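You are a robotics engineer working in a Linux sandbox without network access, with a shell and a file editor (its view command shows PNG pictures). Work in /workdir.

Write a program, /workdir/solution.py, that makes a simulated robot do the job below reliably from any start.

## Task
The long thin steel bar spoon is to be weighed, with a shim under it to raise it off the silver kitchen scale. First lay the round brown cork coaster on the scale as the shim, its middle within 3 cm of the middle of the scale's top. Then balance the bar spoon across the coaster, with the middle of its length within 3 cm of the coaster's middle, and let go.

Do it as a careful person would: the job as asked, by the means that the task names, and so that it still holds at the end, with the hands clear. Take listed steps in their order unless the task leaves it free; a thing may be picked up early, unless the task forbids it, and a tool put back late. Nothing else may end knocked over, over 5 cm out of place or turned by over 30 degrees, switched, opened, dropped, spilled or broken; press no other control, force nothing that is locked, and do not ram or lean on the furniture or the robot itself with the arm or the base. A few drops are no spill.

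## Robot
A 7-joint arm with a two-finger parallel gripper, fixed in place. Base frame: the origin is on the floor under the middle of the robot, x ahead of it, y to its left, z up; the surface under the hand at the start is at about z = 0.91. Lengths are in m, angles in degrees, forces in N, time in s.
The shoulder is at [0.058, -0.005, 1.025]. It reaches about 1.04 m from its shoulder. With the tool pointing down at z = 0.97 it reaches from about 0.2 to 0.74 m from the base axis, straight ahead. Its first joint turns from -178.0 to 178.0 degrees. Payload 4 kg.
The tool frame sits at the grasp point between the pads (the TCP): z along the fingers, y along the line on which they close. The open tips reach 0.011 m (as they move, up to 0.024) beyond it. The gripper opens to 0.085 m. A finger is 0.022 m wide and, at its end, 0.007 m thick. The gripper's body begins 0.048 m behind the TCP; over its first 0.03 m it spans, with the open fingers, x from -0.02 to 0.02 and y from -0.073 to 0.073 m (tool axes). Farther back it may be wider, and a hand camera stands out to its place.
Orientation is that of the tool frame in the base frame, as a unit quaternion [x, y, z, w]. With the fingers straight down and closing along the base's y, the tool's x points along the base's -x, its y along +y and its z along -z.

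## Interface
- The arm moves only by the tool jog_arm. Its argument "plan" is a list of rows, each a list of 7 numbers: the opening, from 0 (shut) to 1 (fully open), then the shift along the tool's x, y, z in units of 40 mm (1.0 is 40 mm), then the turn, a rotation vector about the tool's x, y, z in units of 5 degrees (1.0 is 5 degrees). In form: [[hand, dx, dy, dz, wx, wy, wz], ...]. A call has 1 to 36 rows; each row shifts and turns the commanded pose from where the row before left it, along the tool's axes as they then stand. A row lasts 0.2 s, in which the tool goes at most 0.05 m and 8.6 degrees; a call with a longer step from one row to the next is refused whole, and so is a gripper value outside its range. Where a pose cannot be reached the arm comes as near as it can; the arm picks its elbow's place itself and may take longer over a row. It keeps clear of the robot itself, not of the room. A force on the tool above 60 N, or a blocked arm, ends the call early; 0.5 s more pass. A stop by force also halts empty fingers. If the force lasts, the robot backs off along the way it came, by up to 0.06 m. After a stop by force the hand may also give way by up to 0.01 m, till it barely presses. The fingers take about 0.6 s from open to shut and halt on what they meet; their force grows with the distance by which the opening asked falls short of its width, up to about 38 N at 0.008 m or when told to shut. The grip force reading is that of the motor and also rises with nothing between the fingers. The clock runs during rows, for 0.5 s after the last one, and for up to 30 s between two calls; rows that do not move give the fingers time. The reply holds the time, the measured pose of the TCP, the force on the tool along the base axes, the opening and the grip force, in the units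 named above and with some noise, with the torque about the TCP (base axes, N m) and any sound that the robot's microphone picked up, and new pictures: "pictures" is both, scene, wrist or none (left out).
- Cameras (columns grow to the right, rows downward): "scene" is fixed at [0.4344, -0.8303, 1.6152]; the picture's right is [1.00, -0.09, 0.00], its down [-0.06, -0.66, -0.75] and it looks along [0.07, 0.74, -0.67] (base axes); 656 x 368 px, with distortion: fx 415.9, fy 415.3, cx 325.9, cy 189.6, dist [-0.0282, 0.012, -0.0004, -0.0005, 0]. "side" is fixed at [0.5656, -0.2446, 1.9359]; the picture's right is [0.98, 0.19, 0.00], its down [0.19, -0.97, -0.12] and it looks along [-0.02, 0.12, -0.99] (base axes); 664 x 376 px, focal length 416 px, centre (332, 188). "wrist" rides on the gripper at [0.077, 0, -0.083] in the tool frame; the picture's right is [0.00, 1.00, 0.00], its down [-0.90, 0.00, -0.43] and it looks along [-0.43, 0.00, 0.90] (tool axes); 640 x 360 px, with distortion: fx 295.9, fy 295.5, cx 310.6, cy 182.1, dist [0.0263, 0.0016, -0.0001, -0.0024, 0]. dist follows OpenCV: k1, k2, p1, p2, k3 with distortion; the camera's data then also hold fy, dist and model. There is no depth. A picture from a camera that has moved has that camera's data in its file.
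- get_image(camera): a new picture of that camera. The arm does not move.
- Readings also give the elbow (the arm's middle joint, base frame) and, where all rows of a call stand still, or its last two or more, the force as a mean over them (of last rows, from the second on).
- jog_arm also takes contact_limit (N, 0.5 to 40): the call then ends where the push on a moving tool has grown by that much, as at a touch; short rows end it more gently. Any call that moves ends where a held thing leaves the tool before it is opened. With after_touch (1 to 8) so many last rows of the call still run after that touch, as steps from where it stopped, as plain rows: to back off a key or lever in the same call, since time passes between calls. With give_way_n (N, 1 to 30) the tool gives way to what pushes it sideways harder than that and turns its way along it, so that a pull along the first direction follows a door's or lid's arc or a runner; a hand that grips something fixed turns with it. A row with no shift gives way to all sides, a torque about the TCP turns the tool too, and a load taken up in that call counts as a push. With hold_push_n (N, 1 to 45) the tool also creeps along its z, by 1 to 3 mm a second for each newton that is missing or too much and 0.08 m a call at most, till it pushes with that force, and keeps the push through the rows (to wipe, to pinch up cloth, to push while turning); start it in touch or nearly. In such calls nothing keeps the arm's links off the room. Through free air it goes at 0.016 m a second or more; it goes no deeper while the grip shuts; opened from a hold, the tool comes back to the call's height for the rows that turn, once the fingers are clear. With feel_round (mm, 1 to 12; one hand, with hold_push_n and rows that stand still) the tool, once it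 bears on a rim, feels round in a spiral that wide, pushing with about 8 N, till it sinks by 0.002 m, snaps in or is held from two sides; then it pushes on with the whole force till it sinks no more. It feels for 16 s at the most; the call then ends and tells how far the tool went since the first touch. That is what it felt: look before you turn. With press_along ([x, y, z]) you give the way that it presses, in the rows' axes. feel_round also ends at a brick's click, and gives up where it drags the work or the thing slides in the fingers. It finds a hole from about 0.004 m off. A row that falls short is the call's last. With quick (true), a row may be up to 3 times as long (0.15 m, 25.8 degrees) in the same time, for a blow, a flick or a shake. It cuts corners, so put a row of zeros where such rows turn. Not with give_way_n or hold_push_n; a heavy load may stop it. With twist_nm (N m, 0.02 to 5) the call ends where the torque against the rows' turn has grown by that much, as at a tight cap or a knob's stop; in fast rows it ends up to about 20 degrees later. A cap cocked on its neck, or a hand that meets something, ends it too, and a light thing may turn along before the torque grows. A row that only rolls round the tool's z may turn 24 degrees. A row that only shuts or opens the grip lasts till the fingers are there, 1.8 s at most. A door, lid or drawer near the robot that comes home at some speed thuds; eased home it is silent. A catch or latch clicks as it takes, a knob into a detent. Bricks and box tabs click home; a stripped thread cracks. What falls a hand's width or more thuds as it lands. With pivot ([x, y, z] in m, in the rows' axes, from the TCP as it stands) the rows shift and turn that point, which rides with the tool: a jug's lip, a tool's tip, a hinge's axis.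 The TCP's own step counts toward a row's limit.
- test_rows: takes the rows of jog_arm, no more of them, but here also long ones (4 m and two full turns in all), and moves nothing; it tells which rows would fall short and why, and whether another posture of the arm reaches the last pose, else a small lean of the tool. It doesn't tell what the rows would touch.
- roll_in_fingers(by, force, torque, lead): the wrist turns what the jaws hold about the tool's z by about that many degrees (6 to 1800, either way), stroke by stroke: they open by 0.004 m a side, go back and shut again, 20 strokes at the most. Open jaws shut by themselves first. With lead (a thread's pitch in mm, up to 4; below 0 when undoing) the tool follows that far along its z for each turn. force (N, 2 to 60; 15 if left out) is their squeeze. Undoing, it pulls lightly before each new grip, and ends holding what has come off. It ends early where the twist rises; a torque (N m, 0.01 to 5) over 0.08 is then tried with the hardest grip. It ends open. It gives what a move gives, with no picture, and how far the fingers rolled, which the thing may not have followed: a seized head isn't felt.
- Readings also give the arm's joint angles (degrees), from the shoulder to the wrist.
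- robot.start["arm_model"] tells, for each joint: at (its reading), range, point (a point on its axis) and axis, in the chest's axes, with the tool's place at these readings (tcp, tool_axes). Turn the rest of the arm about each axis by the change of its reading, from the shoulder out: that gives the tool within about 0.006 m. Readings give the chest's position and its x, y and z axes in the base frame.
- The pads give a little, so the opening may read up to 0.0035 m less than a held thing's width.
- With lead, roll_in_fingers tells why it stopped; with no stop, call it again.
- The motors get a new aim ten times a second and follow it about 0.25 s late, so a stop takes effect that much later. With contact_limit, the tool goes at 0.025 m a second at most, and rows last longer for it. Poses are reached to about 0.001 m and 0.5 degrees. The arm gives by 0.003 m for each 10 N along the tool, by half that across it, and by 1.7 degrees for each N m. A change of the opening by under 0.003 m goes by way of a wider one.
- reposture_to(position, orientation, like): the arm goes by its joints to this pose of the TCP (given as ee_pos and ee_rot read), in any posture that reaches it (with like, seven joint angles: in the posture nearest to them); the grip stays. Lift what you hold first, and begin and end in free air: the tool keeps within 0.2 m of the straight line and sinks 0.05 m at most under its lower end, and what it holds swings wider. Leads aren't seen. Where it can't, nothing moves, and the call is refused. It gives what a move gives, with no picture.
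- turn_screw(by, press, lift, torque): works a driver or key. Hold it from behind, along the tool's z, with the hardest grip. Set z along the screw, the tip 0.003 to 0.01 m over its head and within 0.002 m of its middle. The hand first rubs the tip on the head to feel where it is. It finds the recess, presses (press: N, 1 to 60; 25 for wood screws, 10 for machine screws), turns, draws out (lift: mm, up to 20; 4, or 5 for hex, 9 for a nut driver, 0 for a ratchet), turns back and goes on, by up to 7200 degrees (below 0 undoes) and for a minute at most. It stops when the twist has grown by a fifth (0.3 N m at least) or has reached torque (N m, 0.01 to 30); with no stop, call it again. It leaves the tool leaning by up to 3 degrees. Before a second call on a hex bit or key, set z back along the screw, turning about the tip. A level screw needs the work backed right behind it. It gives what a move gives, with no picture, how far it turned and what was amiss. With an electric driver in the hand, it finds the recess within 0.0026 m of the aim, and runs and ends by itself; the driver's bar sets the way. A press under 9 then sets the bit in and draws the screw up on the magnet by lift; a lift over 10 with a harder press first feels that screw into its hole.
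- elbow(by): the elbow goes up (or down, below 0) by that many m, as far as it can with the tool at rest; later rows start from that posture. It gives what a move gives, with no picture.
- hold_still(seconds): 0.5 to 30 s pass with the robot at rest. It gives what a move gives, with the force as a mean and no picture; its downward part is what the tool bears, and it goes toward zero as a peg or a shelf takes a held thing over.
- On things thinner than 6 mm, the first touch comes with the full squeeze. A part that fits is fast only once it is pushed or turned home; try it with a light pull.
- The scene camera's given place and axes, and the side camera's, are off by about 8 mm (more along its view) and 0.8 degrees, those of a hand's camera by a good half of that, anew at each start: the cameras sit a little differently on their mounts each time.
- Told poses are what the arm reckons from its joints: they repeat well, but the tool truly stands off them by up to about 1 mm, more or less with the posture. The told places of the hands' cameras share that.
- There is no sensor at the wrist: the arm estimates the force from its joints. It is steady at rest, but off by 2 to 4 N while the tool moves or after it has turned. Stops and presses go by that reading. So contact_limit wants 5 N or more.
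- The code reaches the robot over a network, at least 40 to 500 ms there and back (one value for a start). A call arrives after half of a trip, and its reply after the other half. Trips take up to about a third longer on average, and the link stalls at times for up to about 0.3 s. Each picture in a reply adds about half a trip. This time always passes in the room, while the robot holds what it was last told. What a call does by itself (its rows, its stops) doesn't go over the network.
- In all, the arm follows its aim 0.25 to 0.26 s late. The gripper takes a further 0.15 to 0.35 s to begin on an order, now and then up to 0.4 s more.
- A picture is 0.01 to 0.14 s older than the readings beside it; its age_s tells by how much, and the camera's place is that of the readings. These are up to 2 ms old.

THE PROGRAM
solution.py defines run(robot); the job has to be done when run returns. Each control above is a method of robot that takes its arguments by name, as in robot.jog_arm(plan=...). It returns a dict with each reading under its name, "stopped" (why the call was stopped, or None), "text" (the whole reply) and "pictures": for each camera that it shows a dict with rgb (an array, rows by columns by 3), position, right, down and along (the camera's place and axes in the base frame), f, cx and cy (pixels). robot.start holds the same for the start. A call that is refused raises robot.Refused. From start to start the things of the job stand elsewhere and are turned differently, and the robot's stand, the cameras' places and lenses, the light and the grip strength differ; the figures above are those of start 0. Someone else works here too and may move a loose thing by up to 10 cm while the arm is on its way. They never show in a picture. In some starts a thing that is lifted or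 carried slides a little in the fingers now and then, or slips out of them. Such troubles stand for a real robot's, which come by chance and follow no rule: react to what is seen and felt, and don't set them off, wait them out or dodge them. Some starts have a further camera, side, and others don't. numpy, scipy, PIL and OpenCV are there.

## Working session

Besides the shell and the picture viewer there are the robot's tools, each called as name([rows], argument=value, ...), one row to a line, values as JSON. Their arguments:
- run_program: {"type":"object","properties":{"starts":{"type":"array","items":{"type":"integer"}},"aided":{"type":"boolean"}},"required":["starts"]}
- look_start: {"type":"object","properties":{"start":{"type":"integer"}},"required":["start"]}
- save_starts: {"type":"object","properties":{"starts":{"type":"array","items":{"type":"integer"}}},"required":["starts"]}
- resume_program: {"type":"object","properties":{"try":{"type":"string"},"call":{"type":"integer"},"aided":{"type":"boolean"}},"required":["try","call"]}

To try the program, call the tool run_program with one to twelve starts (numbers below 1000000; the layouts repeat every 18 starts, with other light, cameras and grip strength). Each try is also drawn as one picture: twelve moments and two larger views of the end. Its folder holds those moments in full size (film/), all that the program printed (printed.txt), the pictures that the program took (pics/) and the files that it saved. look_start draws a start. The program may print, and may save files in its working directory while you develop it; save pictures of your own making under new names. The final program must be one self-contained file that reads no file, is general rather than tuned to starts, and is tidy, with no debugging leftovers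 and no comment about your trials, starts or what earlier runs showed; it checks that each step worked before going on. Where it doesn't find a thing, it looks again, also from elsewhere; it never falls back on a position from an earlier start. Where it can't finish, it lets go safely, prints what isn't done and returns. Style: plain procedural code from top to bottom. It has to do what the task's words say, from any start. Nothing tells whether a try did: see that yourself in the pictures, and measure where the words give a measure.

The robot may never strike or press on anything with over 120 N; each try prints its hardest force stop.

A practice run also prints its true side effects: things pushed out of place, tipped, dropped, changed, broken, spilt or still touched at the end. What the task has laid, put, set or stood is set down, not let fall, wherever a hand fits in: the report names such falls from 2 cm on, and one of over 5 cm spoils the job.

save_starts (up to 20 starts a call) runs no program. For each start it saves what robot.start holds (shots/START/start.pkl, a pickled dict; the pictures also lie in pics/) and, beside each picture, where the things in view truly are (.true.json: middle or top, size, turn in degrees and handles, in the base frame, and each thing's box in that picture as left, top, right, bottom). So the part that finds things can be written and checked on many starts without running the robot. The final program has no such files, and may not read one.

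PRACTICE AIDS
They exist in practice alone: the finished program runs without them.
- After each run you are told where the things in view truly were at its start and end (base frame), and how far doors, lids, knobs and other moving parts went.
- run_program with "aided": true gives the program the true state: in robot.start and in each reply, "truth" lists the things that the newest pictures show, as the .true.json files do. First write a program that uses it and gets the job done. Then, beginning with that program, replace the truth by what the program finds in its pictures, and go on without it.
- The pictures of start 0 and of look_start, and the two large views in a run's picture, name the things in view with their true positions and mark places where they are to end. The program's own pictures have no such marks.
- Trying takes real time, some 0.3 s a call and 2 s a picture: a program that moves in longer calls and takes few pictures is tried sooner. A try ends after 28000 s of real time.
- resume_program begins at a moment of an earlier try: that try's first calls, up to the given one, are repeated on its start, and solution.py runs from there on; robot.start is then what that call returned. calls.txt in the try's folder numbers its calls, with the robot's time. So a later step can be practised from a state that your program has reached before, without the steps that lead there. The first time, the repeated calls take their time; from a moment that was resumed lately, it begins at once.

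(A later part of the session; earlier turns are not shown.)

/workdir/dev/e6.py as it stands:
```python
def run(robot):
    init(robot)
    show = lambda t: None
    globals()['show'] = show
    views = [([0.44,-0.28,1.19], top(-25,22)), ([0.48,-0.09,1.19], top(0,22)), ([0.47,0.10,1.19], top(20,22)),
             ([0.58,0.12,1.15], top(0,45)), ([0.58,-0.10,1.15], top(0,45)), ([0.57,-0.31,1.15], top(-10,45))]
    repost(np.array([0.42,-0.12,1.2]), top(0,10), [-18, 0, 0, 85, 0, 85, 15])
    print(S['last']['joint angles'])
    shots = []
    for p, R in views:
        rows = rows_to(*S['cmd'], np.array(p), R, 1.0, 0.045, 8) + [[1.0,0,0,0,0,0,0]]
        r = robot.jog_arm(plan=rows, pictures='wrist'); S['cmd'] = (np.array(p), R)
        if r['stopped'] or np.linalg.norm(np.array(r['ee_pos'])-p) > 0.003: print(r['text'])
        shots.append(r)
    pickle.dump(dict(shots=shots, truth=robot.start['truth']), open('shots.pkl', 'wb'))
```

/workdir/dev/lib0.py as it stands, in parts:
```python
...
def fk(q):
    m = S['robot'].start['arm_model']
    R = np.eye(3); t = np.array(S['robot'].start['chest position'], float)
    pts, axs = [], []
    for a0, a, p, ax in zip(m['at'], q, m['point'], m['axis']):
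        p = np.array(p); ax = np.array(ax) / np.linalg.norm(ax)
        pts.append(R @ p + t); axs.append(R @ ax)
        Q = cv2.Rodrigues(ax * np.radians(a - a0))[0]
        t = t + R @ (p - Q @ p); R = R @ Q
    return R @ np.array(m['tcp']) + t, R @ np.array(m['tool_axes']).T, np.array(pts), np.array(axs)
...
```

run_program(starts=[12,13,14,15,16,17,20,25,27,29,32,33], aided=true)

```text
start 12: the program ran to its end; ended at 21 s after 7 calls; force stops 0; side effects: none; picture: runs/012_start12/film.png
truly, at the start (base frame, m): coaster middle [0.382, -0.032, 0.913], turned 59.0 degrees; kitchen scale middle [0.535, -0.292, 0.919], turned 136.0 degrees; bar spoon middle [0.52, 0.152, 0.914], turned 0.0 degrees; kitchen scale tare button middle [0.555, -0.192, 0.929], slid to -0.0 (shut 0.0, open 0.002); tall glass middle [0.686, -0.04, 0.985], turned -90.0 degrees
truly, at the end (base frame, m): coaster middle [0.382, -0.032, 0.913], turned 59.0 degrees; kitchen scale middle [0.535, -0.292, 0.919], turned 136.0 degrees; bar spoon middle [0.52, 0.152, 0.914], turned 0.0 degrees; kitchen scale tare button middle [0.555, -0.192, 0.929], slid to -0.0 (shut 0.0, open 0.002); pineapple middle [0.8, -0.28, 1.045], turned -90.0 degrees; tall glass middle [0.686, -0.04, 0.985], turned -90.0 degrees; top back bar drawer middle [0.575, -0.143, 0.787], slid to 0.0 (shut 0.0, open 0.475); steel tankard middle [0.886, -0.615, 1.179], turned -90.0 degrees
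truly, parts that move: kitchen scale tare button slides from 0 (shut) to 2 (open) mm: -0 at the start, -0 to -0 on the way, -0 at the end; top back bar drawer slides from 0 (shut) to 475 (open) mm: 0 at the start, 0 to 0 on the way, 0 at the end; tap spout turns from 0 (shut) to 60 (open) degrees: 0 at the start, 0 to 0 on the way, 0 at the end
[-18.3, 2.8, 3.5, 76.1, -3.7, 91.9, 21.1]

start 13: the program ran to its end; ended at 22 s after 7 calls; force stops 0; side effects: none; picture: runs/012_start13/film.png
truly, at the start (base frame, m): coaster middle [0.557, -0.042, 0.913], turned -68.0 degrees; kitchen scale middle [0.481, -0.306, 0.919], turned 27.0 degrees; bar spoon middle [0.564, 0.117, 0.914], turned 0.0 degrees; kitchen scale tare button middle [0.569, -0.358, 0.929], slid to -0.0 (shut 0.0, open 0.002)
truly, at the end (base frame, m): coaster middle [0.557, -0.042, 0.913], turned -68.0 degrees; kitchen scale middle [0.481, -0.306, 0.919], turned 27.0 degrees; bar spoon middle [0.564, 0.117, 0.914], turned 0.0 degrees; kitchen scale tare button middle [0.569, -0.358, 0.929], slid to -0.0 (shut 0.0, open 0.002); pineapple middle [0.85, -0.33, 1.045], turned -90.0 degrees; tall glass middle [0.77, -0.056, 0.985], turned -90.0 degrees; top back bar drawer middle [0.625, -0.193, 0.787], slid to 0.0 (shut 0.0, open 0.475)
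truly, parts that move: kitchen scale tare button slides from 0 (shut) to 2 (open) mm: -0 at the start, -0 to -0 on the way, -0 at the end; top back bar drawer slides from 0 (shut) to 475 (open) mm: 0 at the start, 0 to 0 on the way, 0 at the end; tap spout turns from 0 (shut) to 60 (open) degrees: 0 at the start, 0 to 0 on the way, 0 at the end
[-10.9, 2.6, 11.8, 76.5, -4.6, 91.9, 21.9]

start 14: the program ran to its end; ended at 21 s after 7 calls; force stops 0; side effects: none; picture: runs/012_start14/film.png
truly, at the start (base frame, m): coaster middle [0.763, -0.122, 0.913], turned 159.0 degrees; kitchen scale middle [0.424, -0.423, 0.919], turned 103.0 degrees; bar spoon middle [0.648, 0.043, 0.914], turned 0.0 degrees
truly, at the end (base frame, m): coaster middle [0.763, -0.122, 0.913], turned 159.0 degrees; kitchen scale middle [0.424, -0.423, 0.919], turned 103.0 degrees; bar spoon middle [0.648, 0.043, 0.914], turned 0.0 degrees; kitchen scale tare button middle [0.495, -0.35, 0.929], slid to -0.0 (shut 0.0, open 0.002); tall glass middle [0.72, -0.265, 0.985], turned -90.0 degrees; pineapple middle [0.8, -0.38, 1.045], turned -90.0 degrees; top back bar drawer middle [0.575, -0.243, 0.787], slid to 0.0 (shut 0.0, open 0.475)
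truly, parts that move: kitchen scale tare button slides from 0 (shut) to 2 (open) mm: -0 at the start, -0 to -0 on the way, -0 at the end; top back bar drawer slides from 0 (shut) to 475 (open) mm: 0 at the start, 0 to 0 on the way, 0 at the end; tap spout turns from 0 (shut) to 60 (open) degrees: 0 at the start, 0 to 0 on the way, 0 at the end; tap lever turns from 0 (shut) to 40 (open) degrees: 0 at the start, 0 to 0 on the way, 0 at the end
[-12.7, 2.4, 9.6, 76.7, -4.2, 91.6, 21.7]

start 15: the program ran to its end; ended at 22 s after 7 calls; force stops 0; side effects: none; picture: runs/012_start15/film.png
truly, at the start (base frame, m): coaster middle [0.497, 0.094, 0.913], turned 98.0 degrees; kitchen scale middle [0.632, -0.119, 0.919], turned 114.0 degrees; bar spoon middle [0.684, 0.186, 0.914], turned 0.0 degrees; kitchen scale tare button middle [0.687, -0.033, 0.929], slid to -0.0 (shut 0.0, open 0.002); top back bar drawer middle [0.675, -0.143, 0.787], slid to 0.0 (shut 0.0, open 0.475)
truly, at the end (base frame, m): coaster middle [0.497, 0.094, 0.913], turned 98.0 degrees; kitchen scale middle [0.632, -0.119, 0.919], turned 114.0 degrees; bar spoon middle [0.684, 0.186, 0.914], turned 0.0 degrees; pineapple middle [0.9, -0.28, 1.045], turned -90.0 degrees; kitchen scale tare button middle [0.687, -0.033, 0.929], slid to -0.0 (shut 0.0, open 0.002); top back bar drawer middle [0.675, -0.143, 0.787], slid to 0.0 (shut 0.0, open 0.475); tall glass middle [0.82, 0.0, 0.985], turned -90.0 degrees
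truly, parts that move: kitchen scale tare button slides from 0 (shut) to 2 (open) mm: -0 at the start, -0 to -0 on the way, -0 at the end; top back bar drawer slides from 0 (shut) to 475 (open) mm: 0 at the start, 0 to 0 on the way, 0 at the end
[-12.4, 2.6, 10.1, 76.5, -4.4, 91.7, 22.0]

start 16: the program ran to its end; ended at 22 s after 7 calls; force stops 0; side effects: none; picture: runs/012_start16/film.png
truly, at the start (base frame, m): coaster middle [0.479, -0.037, 0.913], turned 29.0 degrees; kitchen scale middle [0.479, -0.256, 0.919], turned 16.0 degrees; bar spoon middle [0.481, 0.107, 0.914], turned 0.0 degrees; kitchen scale tare button middle [0.556, -0.323, 0.929], slid to -0.0 (shut 0.0, open 0.002)
truly, at the end (base frame, m): coaster middle [0.479, -0.037, 0.913], turned 29.0 degrees; kitchen scale middle [0.479, -0.256, 0.919], turned 16.0 degrees; bar spoon middle [0.481, 0.107, 0.914], turned 0.0 degrees; kitchen scale tare button middle [0.556, -0.323, 0.929], slid to -0.0 (shut 0.0, open 0.002); pineapple middle [0.8, -0.33, 1.045], turned -90.0 degrees; tall glass middle [0.72, -0.051, 0.985], turned -90.0 degrees; top back bar drawer middle [0.575, -0.193, 0.787], slid to 0.0 (shut 0.0, open 0.475)
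truly, parts that move: kitchen scale tare button slides from 0 (shut) to 2 (open) mm: -0 at the start, -0 to -0 on the way, -0 at the end; top back bar drawer slides from 0 (shut) to 475 (open) mm: 0 at the start, 0 to 0 on the way, 0 at the end; tap spout turns from 0 (shut) to 60 (open) degrees: 0 at the start, 0 to 0 on the way, 0 at the end; tap lever turns from 0 (shut) to 40 (open) degrees: 0 at the start, 0 to 0 on the way, 0 at the end
[-10.7, 2.6, 11.9, 76.5, -4.6, 91.9, 21.9]

start 17: the program ran to its end; ended at 21 s after 7 calls; force stops 0; side effects: none; picture: runs/012_start17/film.png
truly, at the start (base frame, m): coaster middle [0.754, -0.176, 0.913], turned -138.0 degrees; kitchen scale middle [0.52, -0.326, 0.919], turned -15.0 degrees; bar spoon middle [0.743, 0.088, 0.914], turned 0.0 degrees
truly, at the end (base frame, m): coaster middle [0.754, -0.176, 0.913], turned -138.0 degrees; kitchen scale middle [0.52, -0.326, 0.919], turned -15.0 degrees; bar spoon middle [0.743, 0.088, 0.914], turned 0.0 degrees; kitchen scale tare button middle [0.551, -0.423, 0.929], slid to -0.0 (shut 0.0, open 0.002); pineapple middle [0.9, -0.33, 1.045], turned -90.0 degrees; top back bar drawer middle [0.675, -0.193, 0.787], slid to 0.0 (shut 0.0, open 0.475); tall glass middle [0.874, -0.09, 0.985], turned -90.0 degrees
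truly, parts that move: kitchen scale tare button slides from 0 (shut) to 2 (open) mm: -0 at the start, -0 to -0 on the way, -0 at the end; tap spout turns from 0 (shut) to 60 (open) degrees: 0 at the start, 0 to 0 on the way, 0 at the end; top back bar drawer slides from 0 (shut) to 475 (open) mm: 0 at the start, 0 to 0 on the way, 0 at the end
[-13.6, 2.5, 8.9, 76.6, -4.4, 91.6, 22.1]

start 20: the program ran to its end; ended at 24 s after 7 calls; force stops 0; side effects: none; picture: runs/012_start20/film.png
truly, at the start (base frame, m): coaster middle [0.626, -0.099, 0.913], turned 76.0 degrees; kitchen scale middle [0.545, -0.301, 0.919], turned -65.0 degrees; bar spoon middle [0.494, 0.092, 0.914], turned 0.0 degrees; kitchen scale tare button middle [0.491, -0.388, 0.929], slid to -0.0 (shut 0.0, open 0.002)
truly, at the end (base frame, m): coaster middle [0.626, -0.099, 0.913], turned 76.0 degrees; kitchen scale middle [0.545, -0.301, 0.919], turned -65.0 degrees; bar spoon middle [0.494, 0.092, 0.914], turned 0.0 degrees; kitchen scale tare button middle [0.491, -0.388, 0.929], slid to -0.0 (shut 0.0, open 0.002); pineapple middle [0.85, -0.33, 1.045], turned -90.0 degrees; top back bar drawer middle [0.625, -0.193, 0.787], slid to 0.0 (shut 0.0, open 0.475); tall glass middle [0.77, -0.005, 0.985], turned -90.0 degrees
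truly, parts that move: kitchen scale tare button slides from 0 (shut) to 2 (open) mm: -0 at the start, -0 to -0 on the way, -0 at the end; top back bar drawer slides from 0 (shut) to 475 (open) mm: 0 at the start, 0 to 0 on the way, 0 at the end
[-18.5, 2.8, 3.6, 76.3, -4.1, 91.8, 21.2]

start 25: the program ran to its end; ended at 19 s after 7 calls; force stops 0; side effects: none; picture: runs/012_start25/film.png
truly, at the start (base frame, m): coaster middle [0.619, -0.246, 0.913], turned -1.0 degrees; kitchen scale middle [0.455, -0.347, 0.919], turned 9.0 degrees; bar spoon middle [0.511, -0.095, 0.914], turned 0.0 degrees
truly, at the end (base frame, m): coaster middle [0.619, -0.246, 0.913], turned -1.0 degrees; kitchen scale middle [0.455, -0.347, 0.919], turned 9.0 degrees; bar spoon middle [0.511, -0.095, 0.914], turned 0.0 degrees; kitchen scale tare button middle [0.523, -0.423, 0.929], slid to -0.0 (shut 0.0, open 0.002); tall glass middle [0.77, -0.223, 0.985], turned -90.0 degrees; pineapple middle [0.85, -0.33, 1.045], turned -90.0 degrees; top back bar drawer middle [0.625, -0.193, 0.787], slid to 0.0 (shut 0.0, open 0.475)
truly, parts that move: kitchen scale tare button slides from 0 (shut) to 2 (open) mm: -0 at the start, -0 to -0 on the way, -0 at the end; top back bar drawer slides from 0 (shut) to 475 (open) mm: 0 at the start, 0 to 0 on the way, 0 at the end; tap spout turns from 0 (shut) to 60 (open) degrees: 0 at the start, 0 to 0 on the way, 0 at the end
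[-16.0, 2.5, 5.7, 76.5, -3.8, 91.6, 21.5]

start 27: the program ran to its end; ended at 23 s after 7 calls; force stops 0; side effects: none; picture: runs/012_start27/film.png
truly, at the start (base frame, m): coaster middle [0.85, 0.068, 0.913], turned -180.0 degrees; kitchen scale middle [0.55, -0.374, 0.919], turned -46.0 degrees; bar spoon middle [0.715, -0.033, 0.914], turned 0.0 degrees
truly, at the end (base frame, m): coaster middle [0.85, 0.068, 0.913], turned -180.0 degrees; kitchen scale middle [0.55, -0.374, 0.919], turned -46.0 degrees; bar spoon middle [0.715, -0.033, 0.914], turned 0.0 degrees; kitchen scale tare button middle [0.527, -0.473, 0.929], slid to -0.0 (shut 0.0, open 0.002); pineapple middle [0.85, -0.33, 1.045], turned -90.0 degrees; tall glass middle [0.81, -0.09, 0.985], turned -90.0 degrees; top back bar drawer middle [0.625, -0.192, 0.787], slid to 0.0 (shut 0.0, open 0.475)
truly, parts that move: kitchen scale tare button slides from 0 (shut) to 2 (open) mm: -0 at the start, -0 to -0 on the way, -0 at the end; top back bar drawer slides from 0 (shut) to 475 (open) mm: 0 at the start, 0 to 0 on the way, 0 at the end; tap spout turns from 0 (shut) to 60 (open) degrees: 0 at the start, 0 to 0 on the way, 0 at the end
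[-20.9, 2.7, 1.1, 76.4, -4.1, 91.7, 21.4]

start 29: the program ran to its end; ended at 22 s after 7 calls; force stops 0; side effects: none; picture: runs/012_start29/film.png
truly, at the start (base frame, m): coaster middle [0.484, -0.058, 0.913], turned -18.0 degrees; kitchen scale middle [0.476, -0.342, 0.919], turned 49.0 degrees; bar spoon middle [0.602, 0.096, 0.914], turned 0.0 degrees
truly, at the end (base frame, m): coaster middle [0.484, -0.058, 0.913], turned -18.0 degrees; kitchen scale middle [0.476, -0.342, 0.919], turned 49.0 degrees; bar spoon middle [0.602, 0.096, 0.914], turned 0.0 degrees; kitchen scale tare button middle [0.577, -0.357, 0.929], slid to -0.0 (shut 0.0, open 0.002); tall glass middle [0.679, -0.09, 0.985], turned -90.0 degrees; pineapple middle [0.85, -0.33, 1.045], turned -90.0 degrees; top back bar drawer middle [0.625, -0.193, 0.787], slid to 0.0 (shut 0.0, open 0.475)
truly, parts that move: kitchen scale tare button slides from 0 (shut) to 2 (open) mm: -0 at the start, -0 to -0 on the way, -0 at the end; top back bar drawer slides from 0 (shut) to 475 (open) mm: 0 at the start, 0 to 0 on the way, 0 at the end; tap spout turns from 0 (shut) to 60 (open) degrees: 0 at the start, 0 to 0 on the way, 0 at the end
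[-3.2, 2.3, 19.5, 77.0, -4.4, 91.4, 22.1]

start 32: the program ran to its end; ended at 22 s after 7 calls; force stops 0; side effects: none; picture: runs/012_start32/film.png
truly, at the start (base frame, m): coaster middle [0.763, -0.122, 0.913], turned 159.0 degrees; kitchen scale middle [0.424, -0.423, 0.919], turned 103.0 degrees; bar spoon middle [0.648, 0.043, 0.914], turned 0.0 degrees; kitchen scale tare button middle [0.495, -0.35, 0.929], slid to -0.0 (shut 0.0, open 0.002); tall glass middle [0.72, -0.265, 0.985], turned -90.0 degrees; top back bar drawer middle [0.575, -0.243, 0.787], slid to 0.0 (shut 0.0, open 0.475)
truly, at the end (base frame, m): coaster middle [0.763, -0.122, 0.913], turned 159.0 degrees; kitchen scale middle [0.424, -0.423, 0.919], turned 103.0 degrees; bar spoon middle [0.648, 0.043, 0.914], turned 0.0 degrees; kitchen scale tare button middle [0.495, -0.35, 0.929], slid to -0.0 (shut 0.0, open 0.002); tall glass middle [0.72, -0.265, 0.985], turned -90.0 degrees; pineapple middle [0.8, -0.38, 1.045], turned -90.0 degrees; top back bar drawer middle [0.575, -0.243, 0.787], slid to 0.0 (shut 0.0, open 0.475)
truly, parts that move: kitchen scale tare button slides from 0 (shut) to 2 (open) mm: -0 at the start, -0 to -0 on the way, -0 at the end; top back bar drawer slides from 0 (shut) to 475 (open) mm: 0 at the start, 0 to 0 on the way, 0 at the end; tap spout turns from 0 (shut) to 60 (open) degrees: 0 at the start, 0 to 0 on the way, 0 at the end; tap lever turns from 0 (shut) to 40 (open) degrees: 0 at the start, 0 to 0 on the way, 0 at the end
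[-17.6, 2.6, 4.3, 76.6, -3.8, 91.5, 21.2]

start 33: the program ran to its end; ended at 22 s after 7 calls; force stops 0; side effects: none; picture: runs/012_start33/film.png
truly, at the start (base frame, m): coaster middle [0.497, 0.094, 0.913], turned 98.0 degrees; kitchen scale middle [0.632, -0.119, 0.919], turned 114.0 degrees; bar spoon middle [0.684, 0.186, 0.914], turned 0.0 degrees; kitchen scale tare button middle [0.687, -0.033, 0.929], slid to -0.0 (shut 0.0, open 0.002)
truly, at the end (base frame, m): coaster middle [0.497, 0.094, 0.913], turned 98.0 degrees; kitchen scale middle [0.632, -0.119, 0.919], turned 114.0 degrees; bar spoon middle [0.684, 0.186, 0.914], turned 0.0 degrees; pineapple middle [0.9, -0.28, 1.045], turned -90.0 degrees; kitchen scale tare button middle [0.687, -0.033, 0.929], slid to -0.0 (shut 0.0, open 0.002); tall glass middle [0.82, 0.0, 0.985], turned -90.0 degrees
truly, parts that move: kitchen scale tare button slides from 0 (shut) to 2 (open) mm: -0 at the start, -0 to -0 on the way, -0 at the end
[-20.6, 2.8, 1.3, 76.3, -3.9, 91.7, 21.4]
```

```bash
cd /workdir; cat > dev/data.py <<'E'
import pickle, glob, json, numpy as np, re
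GLASS={0:(.77,-.003),1:(.767,-.04),2:(.77,-.005),3:(.82,-.149),4:(.692,-.14),5:(.82,-.181),6:(.792,-.09),7:(.77,-.223),8:(.77,-.178),9:(.81,-.09),10:(.731,-.09),11:(.679,-.09),12:(.686,-.04),13:(.77,-.056),14:(.72,-.265),15:(.82,0),16:(.72,-.051),17:(.874,-.09)}
PINE={0:(.85,-.33),1:(.9,-.28),2:(.85,-.33),3:(.9,-.33),4:(.85,-.38),5:(.9,-.38),6:(.8,-.33),7:(.85,-.33),8:(.85,-.33),9:(.85,-.33),10:(.85,-.33),11:(.85,-.33),12:(.8,-.28),13:(.85,-.33),14:(.8,-.38),15:(.9,-.28),16:(.8,-.33),17:(.9,-.33)}
def layout(n):
    T={}
    for f in glob.glob(f'/workdir/shots/{n%18}/pics/*.true.json'):
        for t in json.load(open(f))['things']: T[t['name']]=t
    return dict(coaster=np.array(T['coaster']['centre'][:2]),scale=np.array(T['kitchen scale']['centre'][:2]),scale_yaw=T['kitchen scale']['yaw'],
        spoon=np.array(T['bar spoon']['centre'][:2]),glass=np.array(GLASS[n%18]),pine=np.array(PINE[n%18]),edge=PINE[n%18][0]-0.47)
def surveys():
    out={}
    for f in glob.glob('/workdir/runs/01[12]_start*/shots.pkl'):
        out[int(re.search(r'start(\d+)',f).group(1))]=f
    for n in sorted(out): yield n,pickle.load(open(out[n],'rb'))['shots']
E
cat > dev/p1_camera.py <<'E'
"""Lay the cork coaster on the kitchen scale and balance the bar spoon across it."""
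import cv2
import numpy as np
from scipy import ndimage
from scipy.optimize import least_squares
from scipy.spatial.transform import Rotation

COUNTER_Z = 0.91
COASTER_R, COASTER_H = 0.05, 0.006
SCALE_HALF, SCALE_H, SCALE_CORNER = np.array([0.085, 0.11]), 0.018, 0.02
SCALE_Z = COUNTER_Z + SCALE_H
SPOON_HALF, SHAFT_H = 0.145, 0.003
GLASS_R, GLASS_H = 0.032, 0.15
FULL_OPEN = 0.0853
WORK_AREA = ((0.25, -0.62), (1.1, 0.38))


def heading(degrees):
    a = np.radians(degrees)
    return np.stack([np.cos(a), np.sin(a)], -1)


def at_height(xy, z):
    xy = np.asarray(xy, float)
    return np.concatenate([xy, np.broadcast_to(z, xy.shape[:-1])[..., None]], -1)


# ---------------------------------------------------------------- the hand camera

def camera_of(shot, mount):
    """Place and axes (right, down, along) of a shot's camera, with the mount's error taken out."""
    axes = shot["axes"]
    return shot["position"] + axes @ mount[:3], axes @ cv2.Rodrigues(mount[3:])[0]


def project(shot, points):
    d = (points - shot["eye"]) @ shot["look"]
    depth = np.maximum(d[..., 2], 1e-3)
    x, y = np.clip(d[..., 0] / depth, -2, 2), np.clip(d[..., 1] / depth, -2, 2)
    k1, k2, p1, p2, k3 = shot["dist"]
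    r2 = x * x + y * y
    gain = np.maximum(1 + r2 * (k1 + r2 * (k2 + r2 * k3)), 0.7)
    u = x * gain + 2 * p1 * x * y + p2 * (r2 + 2 * x * x)
    v = y * gain + p1 * (r2 + 2 * y * y) + 2 * p2 * x * y
    return (shot["f"] * u + shot["cx"]).astype(np.float32), (shot["fy"] * v + shot["cy"]).astype(np.float32)


def make_shot(reply, mount):
    """The wrist picture of a reply, with a mask of the pixels that the fingers leave free."""
    pic = reply["pictures"]["wrist"]
    shot = {"rgb": np.asarray(pic["rgb"], np.float32), "position": np.array(pic["position"], float),
            "axes": Rotation.from_matrix(np.column_stack([pic["right"], pic["down"], pic["along"]])).as_matrix(),
            "f": pic["f"], "fy": pic.get("fy", pic["f"]), "cx": pic["cx"], "cy": pic["cy"],
            "dist": np.array(pic.get("dist", np.zeros(5)), float)}
    shot["eye"], shot["look"] = camera_of(shot, mount)
    tcp, axes = np.array(reply["ee_pos"]), Rotation.from_quat(reply["ee_rot"]).as_matrix()
    gap, tip = reply["width"] / 2, tip_reach(reply["width"])
    hidden = np.zeros(shot["rgb"].shape[:2], np.uint8)
    for side in (-1, 1):
        pad = [(x, side * y, z) for x in (-0.011, 0.011) for y in (gap, gap + 0.008) for z in (tip, tip - 0.04)]
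        link = [(x, side * y, z) for x in (-0.018, 0.018)
                for y, z in ((gap, tip - 0.036), (gap + 0.03, tip - 0.04), (0.07, tip - 0.075), (0.0, -0.06))]
        for part in (pad, link):
            corners = np.column_stack(project(shot, tcp + np.array(part) @ axes.T))
            cv2.fillConvexPoly(hidden, cv2.convexHull(corners.astype(np.int32)), 1)
    margin = 21 if mount.any() else 45
    shot["free"] = (cv2.dilate(hidden, np.ones((margin, margin), np.uint8)) == 0).astype(np.float32)
    return shot


def tip_reach(width):
    """How far the finger tips stand beyond the TCP at this opening."""
    return np.sqrt(0.0572 ** 2 - (width / 2 - 0.0056) ** 2) - 0.0329


def sample(shot, points, image=None):
    """The picture's values at a 2-d array of points in the room, and which of them it shows."""
    u, v = project(shot, points)
    values = cv2.remap(shot["rgb"] if image is None else image, u, v, cv2.INTER_LINEAR)
    return values, cv2.remap(shot["free"], u, v, cv2.INTER_LINEAR) > 0.99


def grid(low, high, step):
    return np.stack(np.meshgrid(np.arange(low[0], high[0], step), np.arange(low[1], high[1], step), indexing="ij"), -1)


def blur(image, sigma):
    return cv2.GaussianBlur(image.astype(np.float32), (0, 0), sigma)


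def speckle(rgb):
    """The fine grain of a picture, free of shading."""
    grey = np.log(rgb.mean(-1) + 25)
    return blur(grey, 0.7) - blur(grey, 3)


def fit_mount(shots):
    """The camera's offset on the hand: the one that makes the counter's grain agree between views."""
    step, half, reach = 0.0015, 14, 14
    cells = grid(*WORK_AREA, step)
    views = [sample(shot, at_height(cells, COUNTER_Z)) for shot in shots]
    grains = [speckle(rgb) for rgb, _ in views]
    wide = half + reach
    inner = [cv2.erode(seen.astype(np.uint8), np.ones((2 * half + 9,) * 2, np.uint8)) for _, seen in views]
    pairs = []
    for a in range(len(shots)):
        for b in range(a):
            here, there = [], []
            for i in range(wide, cells.shape[0] - wide, 20):
                for j in range(wide, cells.shape[1] - wide, 20):
                    if not (inner[a][i, j] and inner[b][i, j]):
                        continue
                    fit = cv2.matchTemplate(grains[b][i - wide:i + wide + 1, j - wide:j + wide + 1],
                                            grains[a][i - half:i + half + 1, j - half:j + half + 1], cv2.TM_CCOEFF_NORMED)
                    u, v = np.unravel_index(fit.argmax(), fit.shape)
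                    if fit[u, v] < 0.55 or not (0 < u < 2 * reach and 0 < v < 2 * reach) or (fit > 0.7 * fit[u, v]).sum() > 14:
                        continue
                    shift = np.array([u + peak_offset(fit[u - 1:u + 2, v]), v + peak_offset(fit[u, v - 1:v + 2])]) - reach
                    here.append(cells[i, j])
                    there.append(cells[i, j] + shift * step)
            if here:
                pairs.append([(shots[k], (at_height(xy, COUNTER_Z) - shots[k]["eye"]) @ shots[k]["look"])
                              for k, xy in ((a, here), (b, there))])

    def on_counter(shot, rays, mount):
        eye, look = camera_of(shot, mount)
        rays = rays @ look.T
        return eye[:2] + rays[:, :2] * (COUNTER_Z - eye[2]) / rays[:, 2:]

    def misfit(mount):
        gaps = [(on_counter(*a, mount) - on_counter(*b, mount)).ravel() / 0.0007 for a, b in pairs]
        return np.concatenate(gaps + [mount / np.repeat([0.005, 0.008], 3)])

    mount = least_squares(misfit, np.full(6, 1e-5), loss="soft_l1", x_scale=0.005).x
    return least_squares(misfit, mount, loss="cauchy", x_scale=0.005).x


def peak_offset(three):
    return 0.5 * (three[0] - three[2]) / min(three[0] - 2 * three[1] + three[2], -1e-9)
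E
cat > dev/t_cal.py <<'E'
import sys,time; sys.path.insert(0,'dev')
exec(open('dev/p1_camera.py').read())
from data import *
np.set_printoptions(precision=4,suppress=True,linewidth=150)
M={}
for n,rs in surveys():
    t=time.time()
    shots=[make_shot(r,np.zeros(6)) for r in rs]
    m=fit_mount(shots); M[n]=m
    shots=[make_shot(r,m) for r in rs]
    m2=fit_mount(shots)
    print(n,(m[:3]*1000).round(1),np.degrees(m[3:]).round(2),((m2-m)[:3]*1000).round(1),round(time.time()-t,1))
pickle.dump(M,open('dev/mounts.pkl','wb'))
E
python3 dev/t_cal.py
```

```text
0 [-1.2 -2.  -3.4] [-0.09  0.11  0.01] [ 0.  -0.1 -0. ] 10.3
1 [-0.1 -0.4  9.9] [-0.18  0.07  0.01] [-0.1 -0.  -0. ] 8.1
2 [2.  2.4 1.3] [-0.08  0.1  -0.72] [-0.1  0.  -0. ] 7.2
3 [1.3 2.4 4. ] [0.42 0.09 0.22] [ 0.  -0.1  0. ] 7.5
4 [-0.6  4.4  7.5] [-0.09  0.06  0.31] [ 0.  -0.2 -0.1] 9.0
5 [-2.3  6.7 -5.7] [ 0.52 -0.07 -0.39] [ 0. -0.  0.] 8.1
6 [1.1 0.7 0.7] [ 0.29 -0.53  0.1 ] [-0. -0. -0.] 7.9
7 [-3.1 -0.7  4.4] [-0.29 -0.32  0.61] [ 0.   0.1 -0. ] 8.9
8 [ 0.6 -1.   9.4] [ 0.28 -0.01 -0.13] [ 0.1 -0.  -0. ] 9.7
9 [ 0.7 -0.6  2.7] [-0.4  -0.08 -0.42] [-0.  -0.1  0. ] 9.2
10 [ 1.  -5.3  9. ] [-0.12  0.48  0.57] [-0.  0. -0.] 9.3
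11 [ 2.  -1.5  8.8] [-0.27 -0.3  -0.25] [0.1 0.2 0. ] 8.2
12 [-2.1  2.7  8.5] [ 0.11 -0.17 -0.13] [ 0.3 -0.5 -0.1] 6.8
13 [ 1.2 -1.  -3.6] [-0.11 -0.15  0.61] [-0.   0.1 -0. ] 8.0
14 [ 1.2 -1.6  9.8] [ 0.09 -0.22 -0.33] [ 0.1 -0.1 -0. ] 7.4
15 [ 2.9 -4.   3. ] [-0.36  0.3  -0.45] [-0.1 -0.2  0. ] 7.8
16 [ 2.4  7.9 -1.3] [-0.42  0.18 -0.19] [-0.1  0.1  0. ] 8.1
17 [1.  1.  0.3] [0.61 0.11 0.29] [-0.1  0.  -0. ] 8.3
20 [2.4 2.9 0.8] [ 0.18 -0.1  -0.32] [0. 0. 0.] 7.0
25 [-1.3  1.2  4.5] [ 0.11 -0.16 -0.37] [ 0. -0. -0.] 7.2
27 [ 1.5 -7.6  0.9] [0.46 0.14 0.03] [-0.2  0.1  0. ] 7.8
29 [1.3 2.2 8.5] [-0.25 -0.13  0.44] [-0.   0.1  0. ] 6.7
32 [-3.4 -4.1  2.4] [-0.19  0.31  0.12] [ 0.  0. -0.] 7.2
33 [-3.2 -3.1  9.9] [-0.34  0.63  0.23] [-0.   0.1  0. ] 7.4
```

```bash
cd /workdir; cat > dev/t_mos.py <<'E'
import sys,time; sys.path.insert(0,'dev')
exec(open('dev/p1_camera.py').read())
from data import *
M=pickle.load(open('dev/mounts.pkl','rb'))
out=[]
for n,rs in surveys():
    if n not in map(int,sys.argv[1:]): continue
    shots=[make_shot(r,M[n]) for r in rs]
    cells=grid(*WORK_AREA,0.0015)
    V=[sample(s,at_height(cells,COUNTER_Z)) for s in shots]
    st=np.stack([np.where(m[...,None],v,np.nan) for v,m in V])
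    med=np.nan_to_num(np.nanmedian(st,0))
    G=[speckle(v) for v,m in V]
    best=np.zeros(cells.shape[:2])
    for a in range(6):
        for b in range(a):
            w=cv2.erode((V[a][1]&V[b][1]).astype(np.uint8),np.ones((7,7),np.uint8))
            ab=blur(G[a]*G[b]*w,4); aa=blur(G[a]**2*w,4); bb=blur(G[b]**2*w,4)
            best=np.maximum(best,w*2*ab/(aa+bb+0.001))
    cnt=sum(m.astype(float) for v,m in V)
    out.append(np.hstack([med,np.repeat(best[...,None]*255,3,2),np.repeat(cnt[...,None]*42,3,2)])[::-1,::-1])
cv2.imwrite('dev/m.png',np.vstack(out).clip(0,255).astype(np.uint8)[:,:,::-1])
E
python3 dev/t_mos.py 7 17 2>/dev/null
```

```text
(no output)
```

View /workdir/dev/m.png

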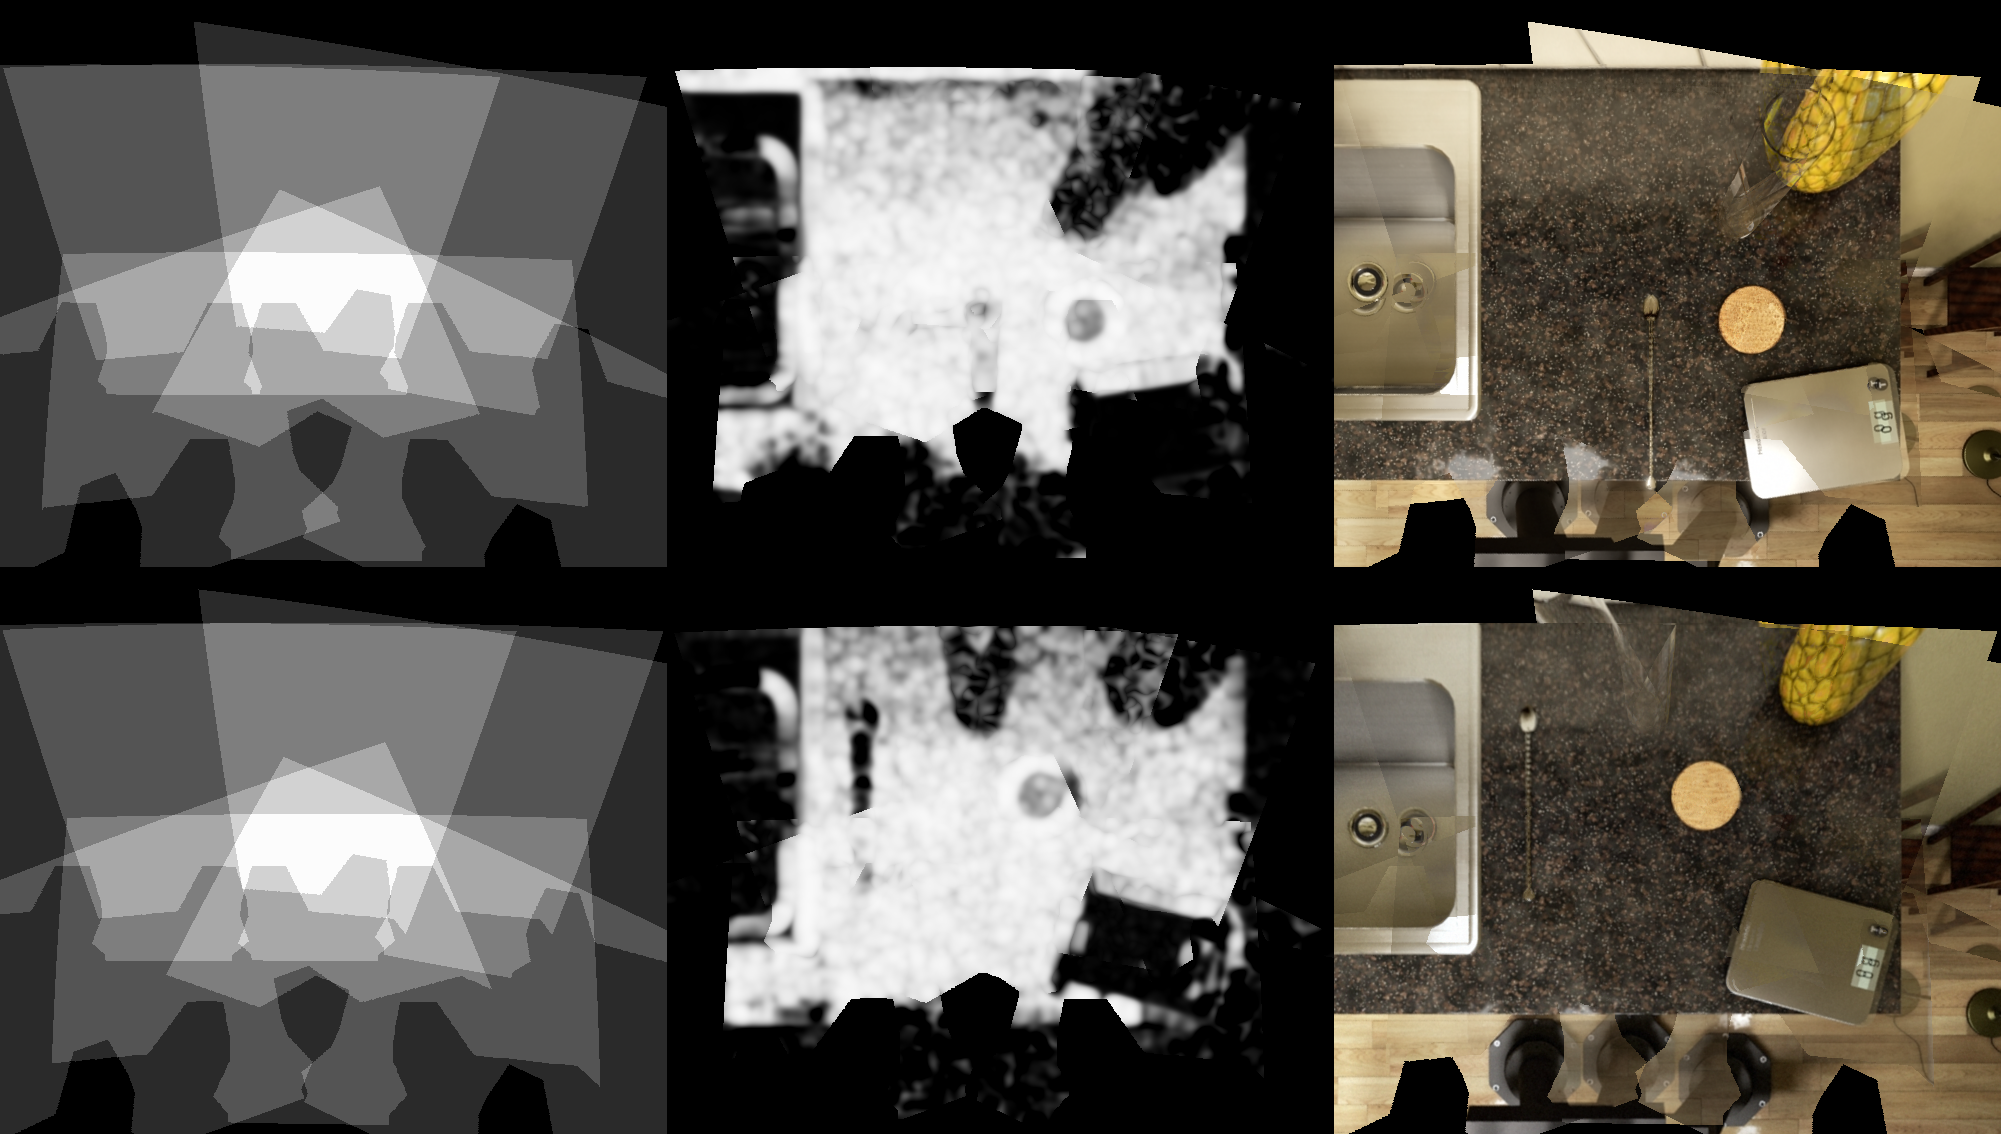

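```bash
cd /workdir; cat > dev/t_strip.py <<'E'
import sys,time; sys.path.insert(0,'dev')
exec(open('dev/p1_camera.py').read())
from data import *
M=pickle.load(open('dev/mounts.pkl','rb'))
out=[]
for n,rs in surveys():
    if n not in map(int,sys.argv[1:]): continue
    shots=[make_shot(r,M[n]) for r in rs]
    c=layout(n)['spoon']
    cells=grid(c-[0.17,0.025],c+[0.17,0.025],0.0005)[:680,:100]
    V=[sample(s,at_height(cells,COUNTER_Z+0.003)) for s in shots]
    st=np.stack([np.where(m[...,None],v,np.nan) for v,m in V])
    med=np.nan_to_num(np.nanmean(st,0))
    k=np.argsort([-m.sum() for v,m in V])
    im=np.hstack([med.transpose(1,0,2)]+[np.nan_to_num(st[i]).transpose(1,0,2) for i in k[:2]])
    im[:12,[50,340,630]]=255
    out.append(im)
im=np.vstack(out).clip(0,255)
cv2.imwrite('dev/m.png',(255*(im/255)**0.75).astype(np.uint8)[:,:,::-1])
E
python3 dev/t_strip.py 0 2 3 7 9 11 15 16 2>/dev/null
```

```text
(no output)
```

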